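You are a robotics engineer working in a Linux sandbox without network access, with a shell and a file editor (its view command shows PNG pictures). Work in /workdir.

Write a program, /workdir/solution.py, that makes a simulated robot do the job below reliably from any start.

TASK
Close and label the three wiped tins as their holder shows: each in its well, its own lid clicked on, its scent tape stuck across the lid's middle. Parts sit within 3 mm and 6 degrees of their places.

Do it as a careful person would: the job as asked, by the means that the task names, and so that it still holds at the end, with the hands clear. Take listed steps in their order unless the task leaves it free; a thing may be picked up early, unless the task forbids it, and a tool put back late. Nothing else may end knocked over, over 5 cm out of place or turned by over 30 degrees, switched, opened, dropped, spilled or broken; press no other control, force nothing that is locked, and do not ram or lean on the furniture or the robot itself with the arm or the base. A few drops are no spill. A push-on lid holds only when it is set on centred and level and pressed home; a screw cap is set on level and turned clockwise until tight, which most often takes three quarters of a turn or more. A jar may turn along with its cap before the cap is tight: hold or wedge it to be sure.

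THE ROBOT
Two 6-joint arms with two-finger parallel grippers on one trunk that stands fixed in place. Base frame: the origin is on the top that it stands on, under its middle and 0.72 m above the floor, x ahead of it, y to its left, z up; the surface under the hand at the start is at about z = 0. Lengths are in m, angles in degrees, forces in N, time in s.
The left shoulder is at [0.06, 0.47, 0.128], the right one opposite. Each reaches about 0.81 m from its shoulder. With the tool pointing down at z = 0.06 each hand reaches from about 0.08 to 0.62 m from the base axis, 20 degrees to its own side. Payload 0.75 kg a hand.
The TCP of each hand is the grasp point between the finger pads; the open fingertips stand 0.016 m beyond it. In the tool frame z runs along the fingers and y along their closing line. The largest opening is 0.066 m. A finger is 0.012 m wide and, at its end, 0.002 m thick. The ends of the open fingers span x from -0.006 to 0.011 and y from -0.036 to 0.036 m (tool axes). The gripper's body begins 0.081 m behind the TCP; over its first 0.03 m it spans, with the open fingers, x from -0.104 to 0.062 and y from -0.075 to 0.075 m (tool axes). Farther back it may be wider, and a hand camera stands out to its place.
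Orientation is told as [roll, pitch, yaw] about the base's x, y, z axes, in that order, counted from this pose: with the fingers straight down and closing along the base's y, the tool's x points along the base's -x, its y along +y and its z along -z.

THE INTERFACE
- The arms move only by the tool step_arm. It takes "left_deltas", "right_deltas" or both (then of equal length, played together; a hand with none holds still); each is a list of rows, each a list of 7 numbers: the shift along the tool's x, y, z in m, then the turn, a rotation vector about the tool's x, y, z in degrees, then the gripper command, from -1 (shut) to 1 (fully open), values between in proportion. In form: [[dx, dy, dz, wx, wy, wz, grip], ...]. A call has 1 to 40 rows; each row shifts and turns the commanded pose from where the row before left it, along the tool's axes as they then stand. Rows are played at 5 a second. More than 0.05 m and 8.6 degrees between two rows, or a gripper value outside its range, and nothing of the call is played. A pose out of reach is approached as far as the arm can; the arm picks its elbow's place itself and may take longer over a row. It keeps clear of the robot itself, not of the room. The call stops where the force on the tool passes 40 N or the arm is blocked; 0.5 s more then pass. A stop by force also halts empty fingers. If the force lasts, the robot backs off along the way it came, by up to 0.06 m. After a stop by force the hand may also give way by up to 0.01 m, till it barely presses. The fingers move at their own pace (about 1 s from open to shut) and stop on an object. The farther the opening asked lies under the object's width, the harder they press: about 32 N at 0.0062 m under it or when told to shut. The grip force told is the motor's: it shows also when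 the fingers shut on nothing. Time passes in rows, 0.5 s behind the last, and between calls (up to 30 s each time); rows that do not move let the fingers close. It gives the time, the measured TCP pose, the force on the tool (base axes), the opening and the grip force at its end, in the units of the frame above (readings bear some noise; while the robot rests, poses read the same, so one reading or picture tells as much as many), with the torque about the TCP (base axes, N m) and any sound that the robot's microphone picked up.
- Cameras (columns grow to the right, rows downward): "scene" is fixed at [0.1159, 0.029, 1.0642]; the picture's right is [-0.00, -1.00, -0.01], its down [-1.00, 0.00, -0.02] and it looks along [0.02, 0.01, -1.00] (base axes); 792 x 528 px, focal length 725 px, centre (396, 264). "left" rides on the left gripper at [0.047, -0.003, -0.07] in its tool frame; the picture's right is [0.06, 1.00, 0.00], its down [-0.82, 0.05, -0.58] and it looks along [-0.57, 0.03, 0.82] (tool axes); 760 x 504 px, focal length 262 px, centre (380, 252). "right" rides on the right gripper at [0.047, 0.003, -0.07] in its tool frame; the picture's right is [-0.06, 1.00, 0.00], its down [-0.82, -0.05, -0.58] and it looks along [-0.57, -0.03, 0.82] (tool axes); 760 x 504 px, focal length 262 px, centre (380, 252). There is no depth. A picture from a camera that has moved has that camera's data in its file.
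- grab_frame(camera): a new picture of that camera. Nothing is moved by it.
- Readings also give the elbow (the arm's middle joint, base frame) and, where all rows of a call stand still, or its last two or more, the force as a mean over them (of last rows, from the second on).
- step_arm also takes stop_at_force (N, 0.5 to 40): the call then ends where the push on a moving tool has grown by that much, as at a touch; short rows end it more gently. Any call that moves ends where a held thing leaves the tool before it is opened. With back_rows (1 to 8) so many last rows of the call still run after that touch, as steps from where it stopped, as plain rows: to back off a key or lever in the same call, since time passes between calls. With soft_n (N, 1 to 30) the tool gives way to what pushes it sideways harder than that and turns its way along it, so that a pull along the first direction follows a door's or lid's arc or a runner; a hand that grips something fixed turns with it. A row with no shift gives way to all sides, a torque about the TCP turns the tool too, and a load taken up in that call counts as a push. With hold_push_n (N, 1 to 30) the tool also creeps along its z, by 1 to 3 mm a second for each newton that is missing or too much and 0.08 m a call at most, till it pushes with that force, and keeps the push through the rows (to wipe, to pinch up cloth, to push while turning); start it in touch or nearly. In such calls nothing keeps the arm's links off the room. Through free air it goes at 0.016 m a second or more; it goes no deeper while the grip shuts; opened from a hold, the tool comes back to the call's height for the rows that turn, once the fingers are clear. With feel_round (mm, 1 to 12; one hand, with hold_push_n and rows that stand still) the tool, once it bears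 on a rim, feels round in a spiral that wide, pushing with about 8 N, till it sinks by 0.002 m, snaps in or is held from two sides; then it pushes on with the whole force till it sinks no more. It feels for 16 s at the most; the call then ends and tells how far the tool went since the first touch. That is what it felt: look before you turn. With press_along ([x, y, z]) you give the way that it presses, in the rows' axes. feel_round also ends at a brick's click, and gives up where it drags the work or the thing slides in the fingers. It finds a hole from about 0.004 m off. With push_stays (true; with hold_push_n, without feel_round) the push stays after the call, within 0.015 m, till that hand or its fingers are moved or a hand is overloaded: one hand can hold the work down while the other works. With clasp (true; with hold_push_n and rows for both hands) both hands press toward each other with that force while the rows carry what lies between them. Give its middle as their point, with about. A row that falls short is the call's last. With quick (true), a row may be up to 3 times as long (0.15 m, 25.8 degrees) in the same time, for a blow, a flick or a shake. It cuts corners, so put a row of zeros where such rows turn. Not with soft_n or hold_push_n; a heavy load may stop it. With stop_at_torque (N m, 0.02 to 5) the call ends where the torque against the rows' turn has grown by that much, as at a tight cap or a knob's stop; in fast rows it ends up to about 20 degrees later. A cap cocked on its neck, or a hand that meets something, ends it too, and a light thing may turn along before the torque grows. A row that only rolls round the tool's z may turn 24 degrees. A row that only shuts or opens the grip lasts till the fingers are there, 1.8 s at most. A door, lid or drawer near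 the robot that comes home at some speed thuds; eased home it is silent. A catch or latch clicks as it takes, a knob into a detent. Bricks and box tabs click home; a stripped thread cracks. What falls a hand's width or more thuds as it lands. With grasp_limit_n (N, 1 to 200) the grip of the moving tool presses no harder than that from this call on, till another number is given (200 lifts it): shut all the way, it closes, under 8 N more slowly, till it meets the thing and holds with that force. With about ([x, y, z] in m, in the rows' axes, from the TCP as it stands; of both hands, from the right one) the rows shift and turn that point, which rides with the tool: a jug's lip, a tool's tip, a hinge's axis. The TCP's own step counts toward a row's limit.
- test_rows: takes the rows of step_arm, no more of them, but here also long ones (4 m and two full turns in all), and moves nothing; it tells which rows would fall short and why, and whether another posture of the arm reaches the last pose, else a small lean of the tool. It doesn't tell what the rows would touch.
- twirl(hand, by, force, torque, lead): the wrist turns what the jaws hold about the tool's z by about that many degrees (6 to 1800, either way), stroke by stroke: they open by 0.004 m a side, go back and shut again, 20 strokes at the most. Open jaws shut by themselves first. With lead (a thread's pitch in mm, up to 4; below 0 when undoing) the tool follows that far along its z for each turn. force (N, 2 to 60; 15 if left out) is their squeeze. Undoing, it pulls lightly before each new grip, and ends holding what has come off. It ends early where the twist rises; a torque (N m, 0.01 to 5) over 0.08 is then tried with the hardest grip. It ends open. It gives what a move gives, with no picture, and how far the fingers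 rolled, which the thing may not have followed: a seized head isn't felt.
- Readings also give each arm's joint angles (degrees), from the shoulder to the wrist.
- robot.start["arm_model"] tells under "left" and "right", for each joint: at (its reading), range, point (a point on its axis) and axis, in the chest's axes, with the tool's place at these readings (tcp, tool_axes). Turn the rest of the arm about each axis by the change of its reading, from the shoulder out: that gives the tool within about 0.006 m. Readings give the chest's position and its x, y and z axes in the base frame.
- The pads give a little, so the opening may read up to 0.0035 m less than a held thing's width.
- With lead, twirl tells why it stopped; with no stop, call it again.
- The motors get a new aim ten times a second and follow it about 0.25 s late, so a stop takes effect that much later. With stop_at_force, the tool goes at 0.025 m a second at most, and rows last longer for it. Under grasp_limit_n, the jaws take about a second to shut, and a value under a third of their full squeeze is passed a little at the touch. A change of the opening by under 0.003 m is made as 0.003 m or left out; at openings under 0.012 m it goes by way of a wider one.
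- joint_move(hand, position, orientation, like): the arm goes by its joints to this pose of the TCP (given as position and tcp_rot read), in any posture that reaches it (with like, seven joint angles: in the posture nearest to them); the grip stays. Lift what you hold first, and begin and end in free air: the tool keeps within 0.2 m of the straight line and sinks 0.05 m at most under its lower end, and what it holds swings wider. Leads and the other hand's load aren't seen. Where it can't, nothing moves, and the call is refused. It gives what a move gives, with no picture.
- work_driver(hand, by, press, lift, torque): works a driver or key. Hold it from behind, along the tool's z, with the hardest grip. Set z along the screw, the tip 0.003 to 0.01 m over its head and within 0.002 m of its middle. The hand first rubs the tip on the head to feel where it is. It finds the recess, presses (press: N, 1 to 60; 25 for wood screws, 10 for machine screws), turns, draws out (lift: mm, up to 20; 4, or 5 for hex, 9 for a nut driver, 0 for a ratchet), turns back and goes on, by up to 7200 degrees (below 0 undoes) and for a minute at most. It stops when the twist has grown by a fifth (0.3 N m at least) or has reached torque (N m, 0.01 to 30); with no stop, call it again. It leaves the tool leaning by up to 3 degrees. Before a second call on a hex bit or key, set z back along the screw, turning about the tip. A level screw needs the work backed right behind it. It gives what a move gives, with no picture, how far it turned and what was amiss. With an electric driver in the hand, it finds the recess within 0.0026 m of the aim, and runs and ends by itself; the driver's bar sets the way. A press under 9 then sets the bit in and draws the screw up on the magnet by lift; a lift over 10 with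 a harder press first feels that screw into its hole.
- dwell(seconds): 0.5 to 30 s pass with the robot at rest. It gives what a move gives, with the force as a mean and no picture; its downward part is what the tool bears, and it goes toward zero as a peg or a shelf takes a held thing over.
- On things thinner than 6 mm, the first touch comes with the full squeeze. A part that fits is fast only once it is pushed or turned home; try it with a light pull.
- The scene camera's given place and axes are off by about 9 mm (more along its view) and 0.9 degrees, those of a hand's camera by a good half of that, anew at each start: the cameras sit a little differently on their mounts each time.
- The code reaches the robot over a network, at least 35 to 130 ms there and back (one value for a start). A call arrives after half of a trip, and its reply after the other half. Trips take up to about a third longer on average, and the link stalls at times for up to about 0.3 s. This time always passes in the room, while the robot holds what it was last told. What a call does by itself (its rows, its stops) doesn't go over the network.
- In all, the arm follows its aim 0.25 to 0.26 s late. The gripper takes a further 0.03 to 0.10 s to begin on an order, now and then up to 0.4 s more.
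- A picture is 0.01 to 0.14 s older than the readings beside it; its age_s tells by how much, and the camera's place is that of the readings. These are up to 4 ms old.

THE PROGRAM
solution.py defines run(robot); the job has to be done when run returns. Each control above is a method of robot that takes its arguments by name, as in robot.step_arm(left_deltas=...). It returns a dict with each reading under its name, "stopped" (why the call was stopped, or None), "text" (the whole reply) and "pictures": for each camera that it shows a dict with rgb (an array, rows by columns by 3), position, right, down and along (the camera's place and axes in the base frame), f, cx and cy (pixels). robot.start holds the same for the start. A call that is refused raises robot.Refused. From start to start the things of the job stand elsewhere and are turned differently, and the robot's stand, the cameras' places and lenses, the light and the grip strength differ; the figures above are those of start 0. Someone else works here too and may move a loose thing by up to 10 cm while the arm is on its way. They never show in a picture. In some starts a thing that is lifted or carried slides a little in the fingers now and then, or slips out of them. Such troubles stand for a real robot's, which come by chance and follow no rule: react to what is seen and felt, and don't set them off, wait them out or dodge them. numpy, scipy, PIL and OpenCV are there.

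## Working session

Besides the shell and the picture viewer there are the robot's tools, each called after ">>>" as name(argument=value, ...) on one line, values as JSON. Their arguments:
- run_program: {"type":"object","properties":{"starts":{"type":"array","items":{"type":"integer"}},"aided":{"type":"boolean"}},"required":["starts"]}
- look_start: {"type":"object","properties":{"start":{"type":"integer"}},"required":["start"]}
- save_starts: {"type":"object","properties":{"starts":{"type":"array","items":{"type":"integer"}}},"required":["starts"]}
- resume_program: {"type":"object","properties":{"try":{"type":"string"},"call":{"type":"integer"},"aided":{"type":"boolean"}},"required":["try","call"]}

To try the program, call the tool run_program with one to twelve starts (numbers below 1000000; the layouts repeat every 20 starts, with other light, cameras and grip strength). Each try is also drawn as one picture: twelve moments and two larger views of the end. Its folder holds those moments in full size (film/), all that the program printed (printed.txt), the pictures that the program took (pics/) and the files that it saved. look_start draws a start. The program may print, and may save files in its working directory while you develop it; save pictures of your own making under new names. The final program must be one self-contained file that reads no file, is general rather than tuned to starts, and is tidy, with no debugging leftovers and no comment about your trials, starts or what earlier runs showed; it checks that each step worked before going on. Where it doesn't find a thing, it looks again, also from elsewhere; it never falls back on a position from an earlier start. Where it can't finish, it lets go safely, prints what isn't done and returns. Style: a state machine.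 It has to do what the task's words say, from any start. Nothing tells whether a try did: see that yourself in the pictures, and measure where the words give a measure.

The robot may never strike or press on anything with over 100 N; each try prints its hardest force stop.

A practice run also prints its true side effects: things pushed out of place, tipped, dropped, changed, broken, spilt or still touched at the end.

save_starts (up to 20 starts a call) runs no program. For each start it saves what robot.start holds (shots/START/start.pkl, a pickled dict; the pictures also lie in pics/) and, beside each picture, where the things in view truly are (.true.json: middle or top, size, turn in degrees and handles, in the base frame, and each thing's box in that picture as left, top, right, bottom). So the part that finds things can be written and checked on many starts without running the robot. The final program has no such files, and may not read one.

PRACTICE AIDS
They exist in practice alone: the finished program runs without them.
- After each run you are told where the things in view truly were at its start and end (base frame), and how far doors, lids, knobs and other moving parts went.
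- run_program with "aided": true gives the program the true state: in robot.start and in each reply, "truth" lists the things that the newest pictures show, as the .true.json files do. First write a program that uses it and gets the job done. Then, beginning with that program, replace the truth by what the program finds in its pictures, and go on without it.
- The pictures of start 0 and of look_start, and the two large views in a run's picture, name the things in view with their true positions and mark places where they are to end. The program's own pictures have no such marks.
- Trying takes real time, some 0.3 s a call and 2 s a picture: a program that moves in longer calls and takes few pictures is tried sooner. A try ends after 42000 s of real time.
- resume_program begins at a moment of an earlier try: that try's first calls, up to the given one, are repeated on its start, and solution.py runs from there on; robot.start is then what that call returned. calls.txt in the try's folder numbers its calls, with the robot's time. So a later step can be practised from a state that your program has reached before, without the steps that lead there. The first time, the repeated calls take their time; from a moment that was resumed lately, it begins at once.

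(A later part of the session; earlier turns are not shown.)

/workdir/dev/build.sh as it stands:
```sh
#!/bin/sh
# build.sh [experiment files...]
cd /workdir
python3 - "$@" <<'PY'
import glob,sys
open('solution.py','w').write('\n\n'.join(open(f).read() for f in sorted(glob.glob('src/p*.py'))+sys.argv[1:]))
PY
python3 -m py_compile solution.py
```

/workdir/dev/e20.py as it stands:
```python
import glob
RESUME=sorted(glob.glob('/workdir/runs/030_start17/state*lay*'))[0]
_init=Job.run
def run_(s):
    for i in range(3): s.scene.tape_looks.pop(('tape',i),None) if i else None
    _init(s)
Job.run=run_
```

```bash
cd /workdir && cat src/p5*.py; ls runs/031_start17
```

```text
# ---------------------------------------------------------------- the job

TRAVEL = 0.1            # height of the fingertips on the way, when empty
CARRY = 0.062           # height of a carried tin's or lid's bottom
TAPE_TRAVEL = 0.125
TRIES = 5
STEPS = ("tin", "lid", "tape")
UNDONE = {"tin": "isn't in its well", "lid": "isn't closed", "tape": "isn't labelled"}


def tape_axes(azimuth, tilt, swing):
    """Tool axes with one finger over the other, pointing down by tilt along the azimuth, and swung in the pads' plane."""
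    return about("z", azimuth) @ about("y", tilt - 90) @ about("z", 90) @ DOWNWARD @ about("y", swing)


def pin_axes(azimuth, tilt):
    """Tool axes of the left hand where it faces the right one, leaning the farther away the steeper that is."""
    return about("z", azimuth) @ about("y", max(tilt - 12, 32)) @ about("z", -90) @ DOWNWARD


class Job:
    """The state machine: each state does one step, checks it, and returns the next state."""

    def __init__(self, robot):
        self.robot, self.belief = robot, Belief()
        self.left, self.right = Arm(robot, "left", self.belief), Arm(robot, "right", self.belief)
        self.left.other, self.right.other = self.right, self.left
        self.scene = Scene(robot, self.belief, self.left, self.right)
        self.done, self.failures = set(), collections.Counter()
        self.name = self.held = self.source = self.swing = self.azimuth = self.tilt = None

    def run(self):
        state = self.survey
        while state:
            try:
                state = state()
            except (Trouble, self.robot.Refused) as trouble:
                print(f"{state.__name__}: {trouble}")
                self.failures[self.name] += 1
                state = self.recover if self.failures[self.name] <= TRIES + 2 else self.report

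    # helpers

    def park(self, arm, y=0.42):
        arm.rise(TAPE_TRAVEL)
        arm.move(hand_at((0.24, y if arm is self.left else -y, 0.2), DOWNWARD))

    def grasp_angles(self, tips):
        """The left hand's yaw and pitch that keep it off the robot's body, and farthest from the other tins and lids."""
        arm = self.left
        others = [(self.belief.pose(name).p, PARTS[name[0]].radius) for name in itertools.product(PARTS, range(3))]
        others = [(top, radius) for top, radius in others if top[2] > tips[2] - 0.003 and norm((top - tips)[:2]) > 0.03]

        def cost(angles):
            gaps, (yaw, pitch) = [0.012], angles
            for top, radius in others:
                depth = max(top[2] - tips[2], 0)
                offset = abs((top - tips) @ about("z", yaw))[:2] - (0.006 + 0.35 * depth, 0.035 + 0.52 * depth)
                gaps.append(norm(np.maximum(offset, 0)) - radius)
            return 0.00004 * abs(yaw + 15) + 0.0008 * pitch - min(gaps)

        with_margin = arm.facing(tips)((-0.006, 0, -0.002))
        for angles in sorted(itertools.product(range(-105, 61, 15), (0, 10, 20)), key=cost):
            if arm.reaches(hand_at(np.r_[tips[:2], TRAVEL], downward(*angles)), hand_at(with_margin, downward(*angles))):
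                return angles
        raise Trouble(f"the {self.name[0]} is out of reach")

    def left_view(self):
        """A view of the left camera; a tin or lid in that hand is measured, and masked."""
        arm, kind = self.left, self.name[0]
        view = HandView(arm)
        if self.held and kind in PARTS:
            held = self.scene.see_held(view, kind, self.held)
            if held is None or arm.width < 2 * PARTS[kind].radius - 0.0045:
                raise Trouble(f"the {kind} has slipped")
            self.held = held
            view.hide(cylinder(arm.pose @ held, PARTS[kind]))
        return view

    def sight_well(self, hand, sighted):
        """Bring the left hand to this pose in the well's frame and sight the well; follow the holder if it was moved."""
        arm = self.left
        for _ in range(3):
            well = self.scene.well(self.name[1], HOLDER_TOP).p
            stands = {lean: arm.facing(well) @ Pose(R=about("y", -lean)) @ hand for lean in range(0, 25, 4)}
            arm.move(stands[min(stands, key=lambda lean: arm.awkwardness([stands[lean]]) + 0.02 * lean)])
            if sighted(self.left_view()) and norm(self.scene.well(self.name[1], HOLDER_TOP).p - well) < 0.01:
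                return
            self.park(arm)
            self.scene.find_holder()
            arm.move(hand_at(self.belief.pose("holder").p + (0.02, 0, 0.15), DOWNWARD))
            self.scene.see_holder(self.left_view(), 0.12)
        raise Trouble("the well doesn't look as it should")

    def let_go(self):
        self.left.move(self.left.pose)
        self.left.grip(OPEN)
        self.held = None

    # states

    def survey(self):
        for y in (0.42, 0.55, 0.3):
            self.park(self.right, y)
            self.park(self.left, y)
            if self.scene.find_holder():
                break
        else:
            raise Trouble("the holder isn't to be found")
        self.scene.calibrate(self.right)
        self.park(self.right)
        self.scene.calibrate(self.left)
        self.scene.read_legend()
        self.left.rise(0.15)
        self.scene.find_tins_and_lids()
        return self.choose

    def choose(self):
        """Take the next step that is due: all tins, then all lids, then all tapes."""
        for before, step in zip((None,) + STEPS, STEPS):
            for number in range(3):
                self.name = step, number
                if self.name not in self.done and self.failures[self.name] < TRIES and (not before or (before, number) in self.done):
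                    return self.peel if step == "tape" else self.fetch
        return self.finish

    def fetch(self):
        """Take a tin or lid from where it stands."""
        arm, name, part = self.left, self.name, PARTS[self.name[0]]

        def over(height):
            return hand_at(self.belief.pose(name).p + UP * height, downward(yaw, pitch))

        for _ in range(3):
            top = self.belief.pose(name).p
            arm.rise(TRAVEL)
            arm.opening = OPEN
            arm.move(arm.facing(np.r_[top[:2], TRAVEL]) @ hand_at((0, 0, 0), DOWNWARD))
            yaw, pitch = self.grasp_angles(top - UP * part.grip_depth)
            arm.move(over(TRAVEL - top[2]), over(0.035))
            if self.scene.see_round(HandView(arm), name, 0.015):
                arm.settle(over(0.008), 0.001)
                if self.scene.see_round(HandView(arm), name, 0.005):
                    break
            arm.rise(TRAVEL)
            self.scene.find_again(name)
        else:
            raise Trouble(f"the {name[0]} isn't where it was just seen")
        arm.settle(over(0.006), 0.001)
        arm.move(over(-part.grip_depth), pace=0.008)
        arm.settle(over(-part.grip_depth), 0.0008)
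        held = arm.pose.inverse() @ flat(*self.belief.pose(name).p, yaw)
        held.p[1] = 0
        arm.grip(2 * part.radius - 0.006)
        if arm.width < 2 * part.radius - 0.0045:
            raise Trouble(f"the fingers found no {name[0]}")
        self.held, self.source = held, arm.pose
        if name[0] == "tin":
            self.scene.filled.discard(name[1])
        arm.rise(CARRY + part.height - part.grip_depth)
        return self.seat if name[0] == "tin" else self.cap

    def again(self, state, why):
        """Repeat a state after a miss that did no harm."""
        self.failures[self.name] += 1
        if self.failures[self.name] >= TRIES:
            raise Trouble(why)
        return state

    def seat(self):
        """Lower the held tin into its well."""
        arm, number = self.left, self.name[1]
        self.sight_well(Pose((0.045, 0, 0.094)) @ self.held.inverse(), lambda view: self.scene.see_holder(view, 0.02))
        seated = arm.facing(self.scene.well(number, TIN_TOP).p)

        def tin(height):
            return seated @ Pose(UP * height) @ self.held.inverse()

        arm.move(tin(CARRY - WELL_FLOOR), tin(0.022))
        arm.settle(tin(0.016))
        arm.move(tin(-0.003), pace=0.004)
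        if (arm.pose @ self.held).p[2] > TIN_TOP + 0.004:
            arm.rise(CARRY + 0.017)
            return self.again(self.seat, "the tin doesn't go into its well")
        self.let_go()
        self.scene.filled.add(number)
        arm.rise(0.075)
        fit = self.scene.see_in_well(HandView(arm), self.name, TIN_TOP)
        if not fit or norm(fit.pose.p - seated.p) > 0.005:
            raise Trouble("the tin doesn't sit in its well")
        self.done.add(self.name)
        return self.choose

    def cap(self):
        """Hook the tilted lid over the tin's near rim, push it against the neck, and let it down level."""
        arm, tin = self.left, ("tin", self.name[1])
        self.sight_well(Pose((0.045, 0, 0.082)) @ self.held.inverse(), lambda view: self.scene.see_in_well(view, tin, TIN_TOP))
        rim, arm.snapped = arm.facing(self.belief.pose(tin).p), False

        def lid(push, depth, tilt):
            near_edge = rim @ Pose((push - NECK_RADIUS, 0, -depth), about("y", -tilt))
            return near_edge @ Pose((NECK_RADIUS, 0, PARTS["lid"].height)) @ self.held.inverse()

        arm.move(lid(-0.006, -0.014, 13), lid(-0.006, -0.003, 13), pace=0.015)
        arm.settle(lid(-0.006, -0.002, 13), 0.0007)
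        arm.move(lid(-0.005, 0.0035, 13), pace=0.003)
        arm.move(lid(0.0022, 0.0035, 13), pace=0.002)
        arm.move(lid(0.0032, 0.0035, 0), pace=0.008)
        arm.move(arm.pose)
        arm.move(Pose(np.r_[arm.pose.p[:2], lid(0, 0.01, 0).p[2]], arm.pose.R), pace=0.002)
        if (arm.pose @ self.held).p[2] > LID_TOP + 0.006:
            arm.rise(CARRY + 0.003)
            return self.again(self.cap, "the lid doesn't go over the tin's rim")
        self.let_go()
        arm.rise(0.075)
        return self.press

    def push_on(self, spot, force):
        """Push on a spot of the lid with shut fingers, harder step by step, until it snaps or the fingers slide."""
        arm = self.left

        def finger(height):
            return arm.facing(np.r_[spot[:2], LID_TOP]) @ hand_at(UP * height, DOWNWARD)

        arm.move(finger(0.016), pace=0.01)
        arm.settle(finger(0.012), 0.001)
        for depth in np.arange(0, 0.03, 0.003):
            q = arm.path([finger(-depth)], 0.05)[-1]
            if not arm.play([q + arm.lead(q, np.sign(q - arm.q) * [0, 1, 0, 0, 0, 0])] * 2) or arm.snapped:
                break
            if arm.reply["left_contact_force"][2] > force or norm((arm.pose(TIP) - spot)[:2]) > 0.007:
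                break
        if arm.anchored:
            arm.move(arm.pose, pace=0.01)
        arm.rise(LID_TOP + 0.018)

    def press(self):
        """Press the lid home in its middle; if it has jammed askew, nudge one side after the other."""
        arm, view = self.left, HandView(self.left)
        self.scene.see_holder(view, 0.02)
        if not self.scene.see_in_well(view, self.name, LID_TOP + 0.002, 0.002):
            raise Trouble("the lid doesn't sit on its tin")
        lid = arm.facing(self.belief.pose(self.name).p)
        arm.grip(0)
        for side in (None, (-0.02, 0, 0), (0.012, 0, 0), (-0.002, 0.016, 0), (-0.002, -0.016, 0)):
            if side and not arm.snapped:
                self.push_on(lid(side), 20)
            if not arm.snapped:
                self.push_on(lid((-0.002, 0, 0)), 34)
        arm.rise(0.075)
        arm.grip(OPEN)
        if not arm.snapped:
            raise Trouble("the lid didn't snap")
        if not self.scene.see_in_well(HandView(arm), self.name, LID_TOP):
            raise Trouble("the lid isn't on its tin")
        self.done.add(self.name)
        return self.choose

    def laying_plan(self, swing):
        """The least awkward way for the right hand to lay a tape on the lid: its cost, azimuth and tilt."""
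        lid = self.scene.well(self.name[1], LID_TOP).p

        def cost(azimuth, tilt):
            axes, tips = tape_axes(azimuth, tilt, swing), lid - about("z", azimuth)[:, 0] * 0.017
            goals = [hand_at(np.r_[tips[:2], TAPE_TRAVEL], axes), hand_at(tips, axes)]
            return self.right.awkwardness(goals) + 0.02 * abs(azimuth + swing - 40) + 0.08 * abs(tilt - 45)

        return min((cost(*way), *way) for way in itertools.product(range(-15, 91, 15), (40, 45, 52)))

    def peel(self):
        """Pinch a tape's free end and peel it off the block."""
        arm, name = self.right, self.name
        self.park(self.left)
        arm.rise(TAPE_TRAVEL)
        arm.opening = OPEN
        if name not in self.belief.index or self.failures[name]:
            self.park(arm)
            self.scene.find_tapes([number for number in range(3) if ("tape", number) not in self.done])

        def grasp(tilt, swing, back=0.0, up=0.0):
            tape = self.belief.pose(name)
            tips = tape((0.008 - TAPE_LENGTH / 2, 0, up - 0.001)) - back * tape_axes(tape.yaw, tilt, 0)[:, 2]
            return hand_at(tips, tape_axes(tape.yaw, tilt, swing))

        def approach(tilt, swing):
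            return [grasp(70, swing, 0.04, 0.03), grasp(tilt + 15, swing, 0.045, 0.01), grasp(tilt, swing, 0.025), grasp(tilt, swing)]

        ways = itertools.product((35, 45, 55), (0, 15, 30))
        tilt, self.swing = min(ways, key=lambda way: arm.awkwardness(approach(*way)) + 0.04 * way[0] + 0.02 * way[1])
        arm.opening = 0.03
        arm.move(*approach(tilt, self.swing)[:2])
        if not self.scene.see_tape(HandView(arm), name, (8, 5, 3, 2)):
            raise Trouble("the tape isn't where it was")
        arm.move(grasp(tilt, self.swing, 0.025))
        if not self.scene.see_tape(HandView(arm), name, (4, 3, 2)):
            raise Trouble("the tape isn't where it was")
        arm.opening = 0.024
        arm.settle(grasp(tilt, self.swing, 0.02), 0.001)
        arm.move(grasp(tilt, self.swing), pace=0.005)
        arm.settle(grasp(tilt, self.swing))
        arm.grip(0)
        pinched = 0.008 * np.cos(np.radians(tilt))
        self.held = Pose(TIP, about("y", -self.swing) @ tape_axes(0, 0, 0).T @ about("y", 5)) @ Pose((TAPE_LENGTH / 2 - pinched, 0, 0))
        arm.move(arm.pose.shifted(UP * (TAPE_TRAVEL - BLOCK_TOP)), pace=0.006)
        if HandView(arm).fit(TAPE_EDGES, self.belief.pose(name), spread(0.004, 0.001, 0.5, 4), (8, 5, 3, 2)).quality > 0.7:
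            raise Trouble("the tape stayed on the block")
        return self.lay

    def lay(self):
        """Hold the tape over the lid, and see by the left camera how it sits in the fingers."""
        left, right, name, lid = self.left, self.right, self.name, ("lid", self.name[1])
        self.sight_well(hand_at((0, 0, 0.08), DOWNWARD), lambda view: self.scene.see_in_well(view, lid, LID_TOP))
        _, self.azimuth, self.tilt = self.laying_plan(self.swing)
        along, slope = about("z", self.azimuth)[:, 0], about("z", self.azimuth) @ about("y", self.tilt + 5)
        left.move(hand_at(self.belief.pose(lid).p + along * 0.03 + UP * 0.055, pin_axes(self.azimuth, self.tilt)))
        self.scene.see_round(HandView(left), lid, 0.004)

        def hover(height):
            far_end = self.belief.pose(lid)((0, 0, height)) + along * (TAPE_LENGTH / 2 - 0.001)
            return Pose(far_end, slope) @ Pose((-TAPE_LENGTH / 2, 0, 0)) @ self.held.inverse()

        right.move(hover(0.045).shifted(-along * 0.03), hover(0.02).shifted(-along * 0.01), hover(0.013))
        for attempt in range(4):
            view = HandView(left)
            tape = self.scene.track_tape(view, name, right.pose @ self.held, np.r_[0.001, 0.001, 0.0015, np.radians([2, 3, 2])])
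            if tape is None:
                raise Trouble("the tape isn't in the fingers")
            self.held = right.pose.inverse() @ tape
            miss = right.pose.twist_to(hover(0.01))
            if attempt and norm(miss[:2]) < 0.0015 and norm(miss[3:]) < 0.06:
                break
            right.settle(hover(0.01), 0.001)
        return self.lower

    def lower(self):
        """Let the tape down with its far end on the lid, and steer that end by the left camera until it sticks."""
        right, middle = self.right, self.belief.pose(("lid", self.name[1])).p
        crease = Pose((-TAPE_LENGTH / 6, 0, 0))
        for height in (0.021, 0.017, 0.014, 0.011, 0.008, 0.005, -0.001):
            tape = right.pose @ self.held @ crease
            profile = bent_tape(tape.tilt, tape.p[2] - middle[2])
            laid = flat(*tape.p[:2], middle[2], tape.yaw) @ Pose((-profile[1, 0], 0, 0))
            if 0 < height < 0.02:
                fit = HandView(self.left).fit(bent_tape_edges(profile), laid, spread(0.002, 0.0003, 0.3, 3), (6, 4, 3, 2))
                if fit.quality > 0.5:
                    tape, laid = fit.pose @ laid.inverse() @ tape, fit.pose
                    self.held = right.pose.inverse() @ tape @ crease.inverse()
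            goal = flat(*middle, laid.yaw)((bent_tape(tape.tilt, height)[1, 0], 0, height))
            right.move(right.pose.shifted(goal - tape.p), pace=0.003, learn=height > 0)
        return self.rub

    def rub(self):
        """Pin the tape with the left fingers, draw the right ones off it, and press it down all along."""
        left, right, name, lid = self.left, self.right, self.name, ("lid", self.name[1])
        along, axes, middle = about("z", self.azimuth)[:, 0], pin_axes(self.azimuth, self.tilt), self.belief.pose(lid).p

        def finger(offset, height):
            return hand_at(middle + along * offset + UP * height, axes)

        left.grip(0)
        left.move(finger(0.006, 0.012), pace=0.01)
        left.move(finger(0.006, 0.008))
        left.move(finger(0.006, -0.004), pace=0.003)
        right.opening = 0.013
        opened = right.pose @ Pose((0, 0.006 * np.sign(right.pose.R[2, 1]), 0))
        right.move(opened, pace=0.002)
        right.move(opened.shifted(-along * 0.025), pace=0.002)
        self.held = None
        right.move(right.pose.shifted(UP * 0.05 - along * 0.02))
        left.move(finger(0.006, 0.01), pace=0.006)
        for offset in (-0.004, -0.012, -0.02, 0.013, 0.02):
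            left.move(finger(offset, 0.008), pace=0.01)
            left.move(finger(offset, -0.003), finger(offset, 0.008), pace=0.004)
        left.opening = OPEN
        left.move(finger(0.01, 0.04))
        view = HandView(left)
        middle = fit_ring(view, PARTS["lid"].ring, Pose(middle)).pose.p
        tape = self.scene.track_tape(view, name, flat(*middle, self.azimuth), spread(0.001, 0.0005, 0.5, 2))
        if tape is None:
            raise Trouble("the tape isn't on the lid")
        self.done.add(name)
        off = norm((tape.p - middle)[:2])
        if off > 0.003:
            print(f"rub: the tape of well {name[1] + 1} lies {1000 * off:.1f} mm off the lid's middle")
        return self.choose

    def recover(self):
        """Put back what the left hand still holds, and get both hands clear."""
        left, right = self.left, self.right
        if self.held and self.name[0] in PARTS:
            part = PARTS[self.name[0]]
            if left.width > 2 * part.radius - 0.0045:
                left.rise(CARRY + part.height - part.grip_depth)
                left.move(Pose((*self.source.p[:2], left.pose.p[2]), self.source.R), self.source.shifted(UP * 0.01))
                left.move(self.source, pace=0.005)
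            else:
                self.belief.put(self.name, Pose((*left.pose.p[:2], part.height)), 0.03, 0.02)
            self.held = None
        left.grip(OPEN)
        left.rise(TRAVEL)
        right.rise(TAPE_TRAVEL)
        if self.held and self.failures[self.name] < TRIES:
            return self.lay
        self.held = None
        if self.name is None:
            return self.survey if self.failures[None] < 3 else self.finish
        return self.choose

    def finish(self):
        self.park(self.right)
        self.park(self.left)
        return self.report

    def report(self):
        for number in range(3):
            for step in STEPS:
                if (step, number) not in self.done:
                    print(f"Not done: the tin for well {number + 1} {UNDONE[step]}.")
        return None


def run(robot):
    Job(robot).run()
049_lay_sight_well.pkl
050_lay.pkl
051_lay.pkl
052_lay.pkl
053_lay.pkl
054_lay.pkl
055_lay.pkl
056_lay.pkl
057_lay.pkl
058_lay.pkl
059_lay.pkl
060_lay.pkl
061_lay.pkl
062_lay.pkl
063_lay.pkl
064_lay.pkl
065_lay.pkl
calls.txt
film
film.png
log.txt
moves.pkl
pics
printed.txt
solution.py
state_0314_lay.pkl
```

```bash
cd /workdir && dev/build.sh dev/dbg.py dev/e20.py && diff solution.py runs/031_start17/solution.py | head -50; cat runs/031_start17/log.txt | cut -c1-250 | head -80
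```

```text
250,268d249
< def bent_tape(slope, height):
<     """Side view of a tape that is held by one third and rests on its far end: its ends and creases, from the held end on.
< 
<     The held third has this slope and ends at this height; the origin is where the tape's middle will lie.
<     """
<     angles = np.radians(slope - np.outer(np.linspace(0, slope, 200), [0, 1, 1.53])).clip(0)
<     angles = angles[np.argmin(abs(np.sin(angles[:, 1:]).sum(1) * TAPE_LENGTH / 3 - height))]
<     steps = np.c_[-np.cos(angles), 0 * angles, np.sin(angles)] * TAPE_LENGTH / 3
<     return np.cumsum(np.vstack([(TAPE_LENGTH / 2, 0, 0), steps[::-1]]), 0)[::-1]
< 
< 
< def bent_tape_edges(profile):
<     side = np.array([0, TAPE_WIDTH / 2, 0])
<     edges = line(profile[3] - side, profile[3] + side, 20, 1)
<     for a, b in (profile[1:3], profile[2:4]):
<         edges += line(a - side, b - side, 14, 1) + line(b + side, a + side, 14, 1)
<     return edges
< 
< 
609d589
<         self.more_sag, self.more_friction = np.zeros(6), np.zeros(6)
650c630
<         return sag + self.more_sag + (friction + self.more_friction) * way
---
>         return sag + friction * way
716,717c696,697
<     def move(self, *goals, pace=0.03, learn=False):
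<         """Go along straight lines through the goals, pace metres a row; in free air, learn from what the joints miss."""
---
>     def move(self, *goals, pace=0.03, extra=0.0):
>         """Go along straight lines through the goals, pace metres a row."""
722c702
<             aims.append(q + self.lead(q, way))
---
>             aims.append(q + self.lead(q, way) + extra)
725,728c705
<         if learn:
<             miss = (q - self.q) * abs(way)
<             self.more_sag = np.clip(self.more_sag + 0.35 * miss, -0.012, 0.012)
<             self.more_friction = np.clip(self.more_friction + 0.12 * miss * way, -0.002, 0.006)
---
>         return np.where((q - self.q) * way > 0, q - self.q, 0)
731a709
>         extra = np.zeros(6)
736c714,715
<             self.move(goal, pace=0.015, learn=True)
---
>             short = self.move(goal, pace=0.015, extra=extra)
>             extra = np.clip(np.where(short * extra > 0, extra, 0) + 0.7 * short, -0.006, 0.006)
[314 0s] == lay ('tape', 0)
[316 371s] view 49 lay_sight_well
[316 371s]   upd ('lid', 0) True surprise 1.0 [231.9 217.8  49.8] T[231. 216.  44.] z[0.038, 0.05] tilt0 yaw-100.0
[316 371s]   round ('lid', 0) True q 0.74 0.76 90 [232.2 217.6  48.3] tilt 3.9 T[231. 216.  44.] z[0.038, 0.05] tilt0 yaw-100.0
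[316 371s]   plan (6.247080478942668, 75, 45) swing 0
[318 374s] view 50 lay
[318 374s]   upd ('lid', 0) True surprise 1.7 [231.6 217.5  49.8] T[231. 216.  44.] z[0.038, 0.05] tilt0 yaw-100.0
[318 374s]   round ('lid', 0) True q 0.76 0.80 90 [230.5 218.   49.4] tilt 1.7 T[231. 216.  44.] z[0.038, 0.05] tilt0 yaw-100.0
[320 379s] view 51 lay
[320 379s]   track [-0.8 -0.9  0.9 -1.   0.4 -2.1] q 0.94 (array([233.6, 221.9,  79.3]), 50, 72) T[233. 220.  79.] z[0.06, 0.097] tilt50 yaw72.0 lid [231.6 217.5  49.8] T[231. 216.  44.] z[0.038, 0.05] tilt0 yaw-100.0
[325 383s] view 52 lay
[325 383s]   track [ 0.4  1.   0.5 -0.1  0.  -3.2] q 0.96 (array([232.5, 223.9,  74.5]), 50, 70) T[232. 222.  74.] z[0.055, 0.092] tilt50 yaw69.0 lid [231.6 217.5  49.8] T[231. 216.  44.] z[0.038, 0.05] tilt0 yaw-100.0
[332 389s] view 53 lay
[332 389s]   track [ 0.8  0.3  0.3  0.3  0.5 -2.2] q 0.97 (array([233.3, 223.4,  72.2]), 51, 71) T[233. 221.  71.] z[0.053, 0.09] tilt50 yaw71.0 lid [231.6 217.5  49.8] T[231. 216.  44.] z[0.038, 0.05] tilt0 yaw-100.0
[338 394s] view 54 lay
[338 394s]   track [ 0.4  2.   0.2  0.3  0.2 -5.7] q 0.97 (array([231.2, 224.2,  74.5]), 50, 66) T[231. 222.  73.] z[0.055, 0.092] tilt50 yaw66.0 lid [231.6 217.5  49.8] T[231. 216.  44.] z[0.038, 0.05] tilt0 yaw-100.0
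[341 397s] view 55 lay
[341 397s]   track [ 0.1 -0.7  0.   0.1  0.3 -0.1] q 0.97 (array([233.5, 223.1,  74. ]), 50, 75) T[233. 221.  73.] z[0.055, 0.091] tilt50 yaw75.0 lid [231.6 217.5  49.8] T[231. 216.  44.] z[0.038, 0.05] tilt0 yaw-100.0
[343 398s] view 56 lay
[345 399s] view 57 lay
[347 400s] view 58 lay
[349 402s] view 59 lay
[351 403s] view 60 lay
[353 404s] view 61 lay
[355 405s] view 62 lay
[357 406s] view 63 lay
[359 407s] view 64 lay
[361 408s] view 65 lay
[361 408s] TROUBLE lay stop
[361 408s] end [('lid', 0), ('lid', 1), ('lid', 2), ('tin', 0), ('tin', 1), ('tin', 2)] {('tape', 0): 1}
```

>>> resume_program(try="030_start17", call=314, aided=true)

```text
start 17: the program ran to its end; ended at 609 s after 183 calls; force stops 0; side effects: none; picture: runs/032_start17/film.png
truly, at the start (base frame, m): tin holder middle [0.214, 0.137, 0.011], turned -92.0 degrees; wiped tin middle [0.295, 0.44, 0.023], turned -89.0 degrees; scent tape middle [0.17, -0.129, 0.07], turned -2.0 degrees; wiped tin middle [0.296, 0.364, 0.023], turned -89.0 degrees; scent tape middle [0.179, -0.033, 0.07], turned -9.0 degrees; wiped tin middle [0.293, 0.516, 0.023], turned -89.0 degrees; scent tape middle [0.174, -0.081, 0.07], turned -4.0 degrees; push lid middle [0.216, 0.363, 0.01], turned -89.0 degrees; push lid middle [0.213, 0.514, 0.01], turned -89.0 degrees; push lid middle [0.215, 0.439, 0.01], turned -89.0 degrees; tape block middle [0.202, -0.083, 0.035], turned -95.0 degrees; paper tissue middle [0.365, -0.037, 0.0], its own corners [[0.293, -0.023, 0.0], [0.347, -0.108, 0.0], [0.437, -0.051, 0.0], [0.383, 0.034, 0.0]], 100% lying open; scale light button middle [0.412, 0.083, 0.024], slid to -0.0 (shut 0.0, open 0.001); scale tare button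 middle [0.41, 0.1, 0.024], slid to -0.0 (shut 0.0, open 0.001); scale power button middle [0.407, 0.117, 0.024], slid to -0.0 (shut 0.0, open 0.001); rag middle [0.45, 0.025, 0.009], its own corners [[0.404, 0.058, 0.005], [0.423, -0.006, 0.001], [0.489, -0.009, 0.005], [0.488, 0.057, 0.006]], 56% lying open
truly, at the end (base frame, m): tin holder middle [0.215, 0.136, 0.011], turned -92.0 degrees; wiped tin middle [0.231, 0.215, 0.029], turned -96.0 degrees; scent tape middle [0.231, 0.215, 0.05], turned 72.0 degrees; scent tape middle [0.228, 0.134, 0.05], turned 28.0 degrees; wiped tin middle [0.225, 0.055, 0.029], turned -141.0 degrees; scent tape middle [0.226, 0.054, 0.05], turned 44.0 degrees; push lid middle [0.231, 0.215, 0.044], turned -99.0 degrees; push lid middle [0.227, 0.134, 0.044], turned 163.0 degrees; push lid middle [0.225, 0.055, 0.044], turned -139.0 degrees; enamel tray middle [0.255, 0.439, 0.005], turned -89.0 degrees; fresh tissue middle [0.279, -0.35, 0.001], its own corners [[0.231, -0.295, 0.001], [0.22, -0.394, 0.0], [0.323, -0.405, 0.0], [0.332, -0.305, 0.0]], 100% lying open; crumpled tissue middle [0.305, 0.274, 0.009], its own corners [[0.278, 0.311, 0.006], [0.284, 0.247, 0.0], [0.332, 0.244, 0.0], [0.326, 0.299, 0.001]], 61% lying open; probe thermometer middle [0.451, 0.48, 0.009], turned 22.0 degrees; tin lid middle [0.445, -0.35, 0.049], turned -50.0 degrees; tin lid middle [0.404, 0.396, 0.006], turned -90.0 degrees; lighter middle [0.394, 0.318, 0.006], turned -60.0 degrees
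truly, parts that move: scale light button slides from 0 (shut) to 1 (open) mm: -0 at the start, -0 to -0 on the way, -0 at the end; scale tare button slides from 0 (shut) to 1 (open) mm: -0 at the start, -0 to -0 on the way, -0 at the end; scale power button slides from 0 (shut) to 1 (open) mm: -0 at the start, -0 to -0 on the way, -0 at the end; lighter button slides from 0 (shut) to 4 (open) mm: -0 at the start, -0 to -0 on the way, -0 at the end
peel: the tape isn't where it was
```

```bash
cd /workdir && cut -c1-260 runs/032_start17/log.txt
```

```text
[314 0s] == lay ('tape', 0)
[316 371s] view 49 lay_sight_well
[316 371s]   upd ('lid', 0) True surprise 0.8 [232.  217.7  49.9] T[231. 216.  44.] z[0.038, 0.05] tilt0 yaw-100.0
[316 371s]   round ('lid', 0) True q 0.74 0.74 90 [232.3 217.5  48.6] tilt 3.5 T[231. 216.  44.] z[0.038, 0.05] tilt0 yaw-100.0
[316 371s]   plan (6.302051005542222, 75, 45) swing 0
[318 374s] view 50 lay
[318 374s]   upd ('lid', 0) True surprise 1.5 [231.8 217.4  49.8] T[231. 216.  44.] z[0.038, 0.05] tilt0 yaw-100.0
[318 374s]   round ('lid', 0) True q 0.83 0.86 90 [230.8 217.5  48.9] tilt 2.4 T[231. 216.  44.] z[0.038, 0.05] tilt0 yaw-100.0
[320 379s] view 51 lay
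[320 379s]   track [-0.9 -1.   0.7 -1.2 -0.5 -0.9] q 0.92 (array([234.5, 222.5,  79.8]), 50, 74) T[234. 221.  79.] z[0.061, 0.098] tilt50 yaw73.0 lid [231.8 217.4  49.8] T[231. 216.  44.] z[0.038, 0.05] tilt0 yaw-100.0
[327 385s] view 52 lay
[327 385s]   track [ 1.1 -0.1  0.3 -0.4 -0.3 -0.9] q 0.96 (array([233.2, 225.9,  75.5]), 50, 74) T[233. 224.  75.] z[0.057, 0.093] tilt51 yaw73.0 lid [231.8 217.4  49.8] T[231. 216.  44.] z[0.038, 0.05] tilt0 yaw-100.0
[327 385s] == lower ('tape', 0)
[329 387s] view 53 lower
[329 387s]   bent h 21.2 guess [-1.7  0.9  0. ] seen [-0.5  1.5  0. ] yaw -2.7 q 0.77
[331 388s] view 54 lower
[331 388s]   bent h 16.3 guess [-0.4  0.2  0. ] seen [-0.9 -0.1  0.1] yaw -3.0 q 0.74
[333 389s] view 55 lower
[333 389s]   bent h 13.5 guess [0.  0.5 0. ] seen [0.  1.2 0.1] yaw -4.4 q 0.70
[335 390s] view 56 lower
[335 390s]   bent h 11.1 guess [-0.6  0.1  0. ] seen [-0.5  0.2  0.1] yaw -4.5 q 0.68
[337 391s] view 57 lower
[337 391s]   bent h 5.5 guess [-0.7 -0.5  0. ] seen [ 0.  -0.6  0. ] yaw -5.3 q 0.66
[339 394s] == rub ('tape', 0)
[340 396s]   grip left 0 0.0 22.4 [241.1 247.4 106.2]
[359 425s] view 58 rub
[359 425s]   track [-0.  -0.4  0.  -0.  -0.  -3.2] q 0.97 (array([231. , 217. ,  50.9]), 0, 72) T[231. 215.  50.] z[0.05, 0.05] tilt0 yaw72.0 lid [231.8 217.4  49.8] T[231. 215.  44.] z[0.038, 0.05] tilt0 yaw-99.0
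[359 425s] == peel ('tape', 1)
[365 435s] view 59 peel
[365 435s]   tape ('tape', 1) False q 0.82 [0.32]
[365 435s] TROUBLE peel the tape isn't where it was
[365 435s] == recover ('tape', 1)
[366 436s]   grip left 0.066 0.0655 0.0 [240.7 420.5 198.2]
[366 436s] == peel ('tape', 1)
[371 445s] view 60 peel_find_tapes
[371 445s]   upd ('tape', 1) True surprise 0.9 [177.1 -32.2  70.3] T[179. -33.  70.] z[0.07, 0.071] tilt0 yaw-9.0
[371 445s]   upd ('tape', 2) True surprise 1.0 [172.3 -79.9  70.3] T[174. -80.  70.] z[0.07, 0.071] tilt0 yaw-4.0
[373 450s] view 61 peel
[373 450s]   upd ('tape', 1) True surprise 1.3 [177.1 -32.   70.4] T[179. -33.  70.] z[0.07, 0.071] tilt0 yaw-9.0
[373 450s]   tape ('tape', 1) True q 0.85 [0.3, 0.94, 0.37]
[375 452s] view 62 peel
[375 452s]   upd ('tape', 1) True surprise 1.1 [177.  -32.1  70.4] T[179. -33.  70.] z[0.07, 0.071] tilt0 yaw-9.0
[375 452s]   tape ('tape', 1) True q 0.89 [0.28, 0.89, 0.33]
[384 462s]   grip right 0 0.0 26.6 [164.5 -29.8  75.8]
[386 465s] view 63 peel
[386 465s] == lay ('tape', 1)
[388 469s] view 64 lay_sight_well
[388 469s]   upd ('lid', 1) True surprise 0.6 [228.4 137.   50. ] T[229. 135.  44.] z[0.038, 0.05] tilt0 yaw163.0
[388 469s]   round ('lid', 1) True q 0.86 0.87 90 [228.5 137.1  50.9] tilt 1.1 T[229. 135.  44.] z[0.038, 0.05] tilt0 yaw163.0
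[388 469s]   plan (11.871339462975257, 30, 45) swing 15
[390 471s] view 65 lay
[390 471s]   upd ('lid', 1) True surprise 0.6 [228.2 137.2  50. ] T[229. 135.  44.] z[0.038, 0.05] tilt0 yaw163.0
[390 471s]   round ('lid', 1) True q 0.83 0.85 90 [228.5 137.6  50.8] tilt 1.3 T[229. 135.  44.] z[0.038, 0.05] tilt0 yaw163.0
[392 474s] view 66 lay
[392 474s]   track [-3.5  1.6  1.  -1.9 -0.1 -0.2] q 0.85 (array([232.7, 141.2,  82.1]), 50, 30) T[233. 139.  82.] z[0.063, 0.1] tilt50 yaw29.0 lid [228.2 137.2  50. ] T[229. 135.  44.] z[0.038, 0.05] tilt0 yaw163.0
[397 478s] view 67 lay
[397 478s]   track [-0.5  0.4  0.6 -1.1  0.1 -0.3] q 0.93 (array([234.6, 141.3,  78.2]), 50, 29) T[234. 139.  77.] z[0.059, 0.095] tilt50 yaw29.0 lid [228.2 137.2  50. ] T[229. 135.  44.] z[0.038, 0.05] tilt0 yaw163.0
[397 478s] == lower ('tape', 1)
[399 480s] view 68 lower
[399 480s]   bent h 20.2 guess [ 0.3 -1.4  0. ] seen [ 0.7 -1.8  0.1] yaw -1.2 q 0.83
[401 481s] view 69 lower
[401 481s]   bent h 12.7 guess [ 0.9 -1.3  0. ] seen [ 1.1 -1.2  0.1] yaw -1.3 q 0.79
[403 482s] view 70 lower
[403 482s]   bent h 13.5 guess [0.1 0.3 0. ] seen [-0.1  0.2  0.1] yaw -1.5 q 0.81
[405 484s] view 71 lower
[405 484s]   bent h 12.4 guess [-0.6 -0.2  0. ] seen [-0.5 -0.3  0.1] yaw -1.7 q 0.81
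[407 485s] view 72 lower
[407 485s]   bent h 5.2 guess [-0.6 -0.7  0. ] seen [-0.3 -1.   0. ] yaw -2.2 q 0.70
[409 487s] == rub ('tape', 1)
[410 490s]   grip left 0 0.0 19.7 [255.1 152.8 104.8]
[429 518s] view 73 rub
[429 518s]   track [ 0.2 -1.   0.2 -0.1  0.  -1.9] q 0.92 (array([227.4, 136.1,  51.6]), 0, 28) T[228. 134.  50.] z[0.05, 0.05] tilt0 yaw28.0 lid [228.2 137.2  50. ] T[227. 135.  44.] z[0.038, 0.05] tilt0 yaw163.0
[429 518s] == peel ('tape', 2)
[435 528s] view 74 peel
[435 528s]   upd ('tape', 2) True surprise 0.8 [172.1 -79.7  70.3] T[174. -80.  70.] z[0.07, 0.071] tilt0 yaw-5.0
[435 528s]   tape ('tape', 2) True q 0.90 [0.33, 0.43, 0.91]
[437 529s] view 75 peel
[437 529s]   upd ('tape', 2) True surprise 1.2 [172.  -79.7  70.3] T[174. -80.  70.] z[0.07, 0.071] tilt0 yaw-5.0
[437 529s]   tape ('tape', 2) True q 0.90 [0.29, 0.4, 0.92]
[446 540s]   grip right 0 0.0 26.5 [156.7 -77.7  74.4]
[448 542s] view 76 peel
[448 542s] == lay ('tape', 2)
[450 546s] view 77 lay_sight_well
[450 546s]   upd ('lid', 2) True surprise 0.5 [224.3  55.8  49.9] T[225.  54.  44.] z[0.038, 0.05] tilt0 yaw-140.0
[450 546s]   round ('lid', 2) True q 0.74 0.78 90 [224.4  55.5  49.7] tilt 2.5 T[225.  54.  44.] z[0.038, 0.05] tilt0 yaw-140.0
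[450 546s]   plan (9.894509212855331, 45, 45) swing 0
[452 548s] view 78 lay
[452 548s]   upd ('lid', 2) True surprise 0.6 [224.1  55.7  50. ] T[225.  54.  44.] z[0.038, 0.05] tilt0 yaw-140.0
[452 548s]   round ('lid', 2) True q 0.93 0.93 90 [224.   56.2  50.4] tilt 0.4 T[225.  54.  44.] z[0.038, 0.05] tilt0 yaw-140.0
[454 552s] view 79 lay
[454 552s]   track [-0.2  0.4  1.  -1.9  0.4 -0.3] q 0.85 (array([232. ,  60.4,  82. ]), 50, 44) T[232.  59.  82.] z[0.064, 0.101] tilt50 yaw44.0 lid [224.1  55.7  50. ] T[225.  54.  44.] z[0.038, 0.05] tilt0 yaw-140.0
[457 554s] view 80 lay
[457 554s]   track [-0.1  1.1  0.5 -0.5  1.2 -2.8] q 0.94 (array([229.5,  61.7,  79. ]), 51, 40) T[230.  60.  79.] z[0.061, 0.097] tilt50 yaw41.0 lid [224.1  55.7  50. ] T[225.  54.  44.] z[0.038, 0.05] tilt0 yaw-140.0
[460 556s] view 81 lay
[460 556s]   track [ 0.  -0.4  0.3 -0.3  0.3 -0.2] q 0.95 (array([229.5,  60.9,  77.9]), 50, 45) T[230.  59.  78.] z[0.06, 0.096] tilt49 yaw45.0 lid [224.1  55.7  50. ] T[225.  54.  44.] z[0.038, 0.05] tilt0 yaw-140.0
[460 556s] == lower ('tape', 2)
[462 558s] view 82 lower
[462 558s]   bent h 21.2 guess [ 1.  -0.7  0. ] seen [ 1.1 -0.7  0. ] yaw -0.4 q 0.94
[464 560s] view 83 lower
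[464 560s]   bent h 19.2 guess [-0.1  0.7  0. ] seen [-0.1  0.9  0. ] yaw -0.9 q 0.95
[466 561s] view 84 lower
[466 561s]   bent h 13.5 guess [ 0.6 -0.4  0. ] seen [ 0.5 -0.6  0. ] yaw -2.0 q 0.95
[468 562s] view 85 lower
[468 562s]   bent h 11.0 guess [ 1. -1.  0.] seen [ 0.9 -0.8  0. ] yaw -2.0 q 0.95
[470 563s] view 86 lower
[470 563s]   bent h 7.2 guess [-0.5 -1.   0. ] seen [-0.2 -1.   0. ] yaw -2.3 q 0.96
[472 566s] == rub ('tape', 2)
[473 568s]   grip left 0 0.0 21.6 [246.5  76.6 103.4]
[492 597s] view 87 rub
[492 597s]   track [-0.1 -1.1  0.1 -0.  -0.  -1.2] q 0.96 (array([224.5,  56.6,  51.3]), 0, 44) T[226.  54.  50.] z[0.05, 0.05] tilt0 yaw44.0 lid [224.1  55.7  50. ] T[225.  55.  44.] z[0.038, 0.05] tilt0 yaw-139.0
[492 597s] == finish ('tape', 2)
[497 609s] end [('lid', 0), ('lid', 1), ('lid', 2), ('tape', 0), ('tape', 1), ('tape', 2), ('tin', 0), ('tin', 1), ('tin', 2)] {('tape', 1): 1}
```

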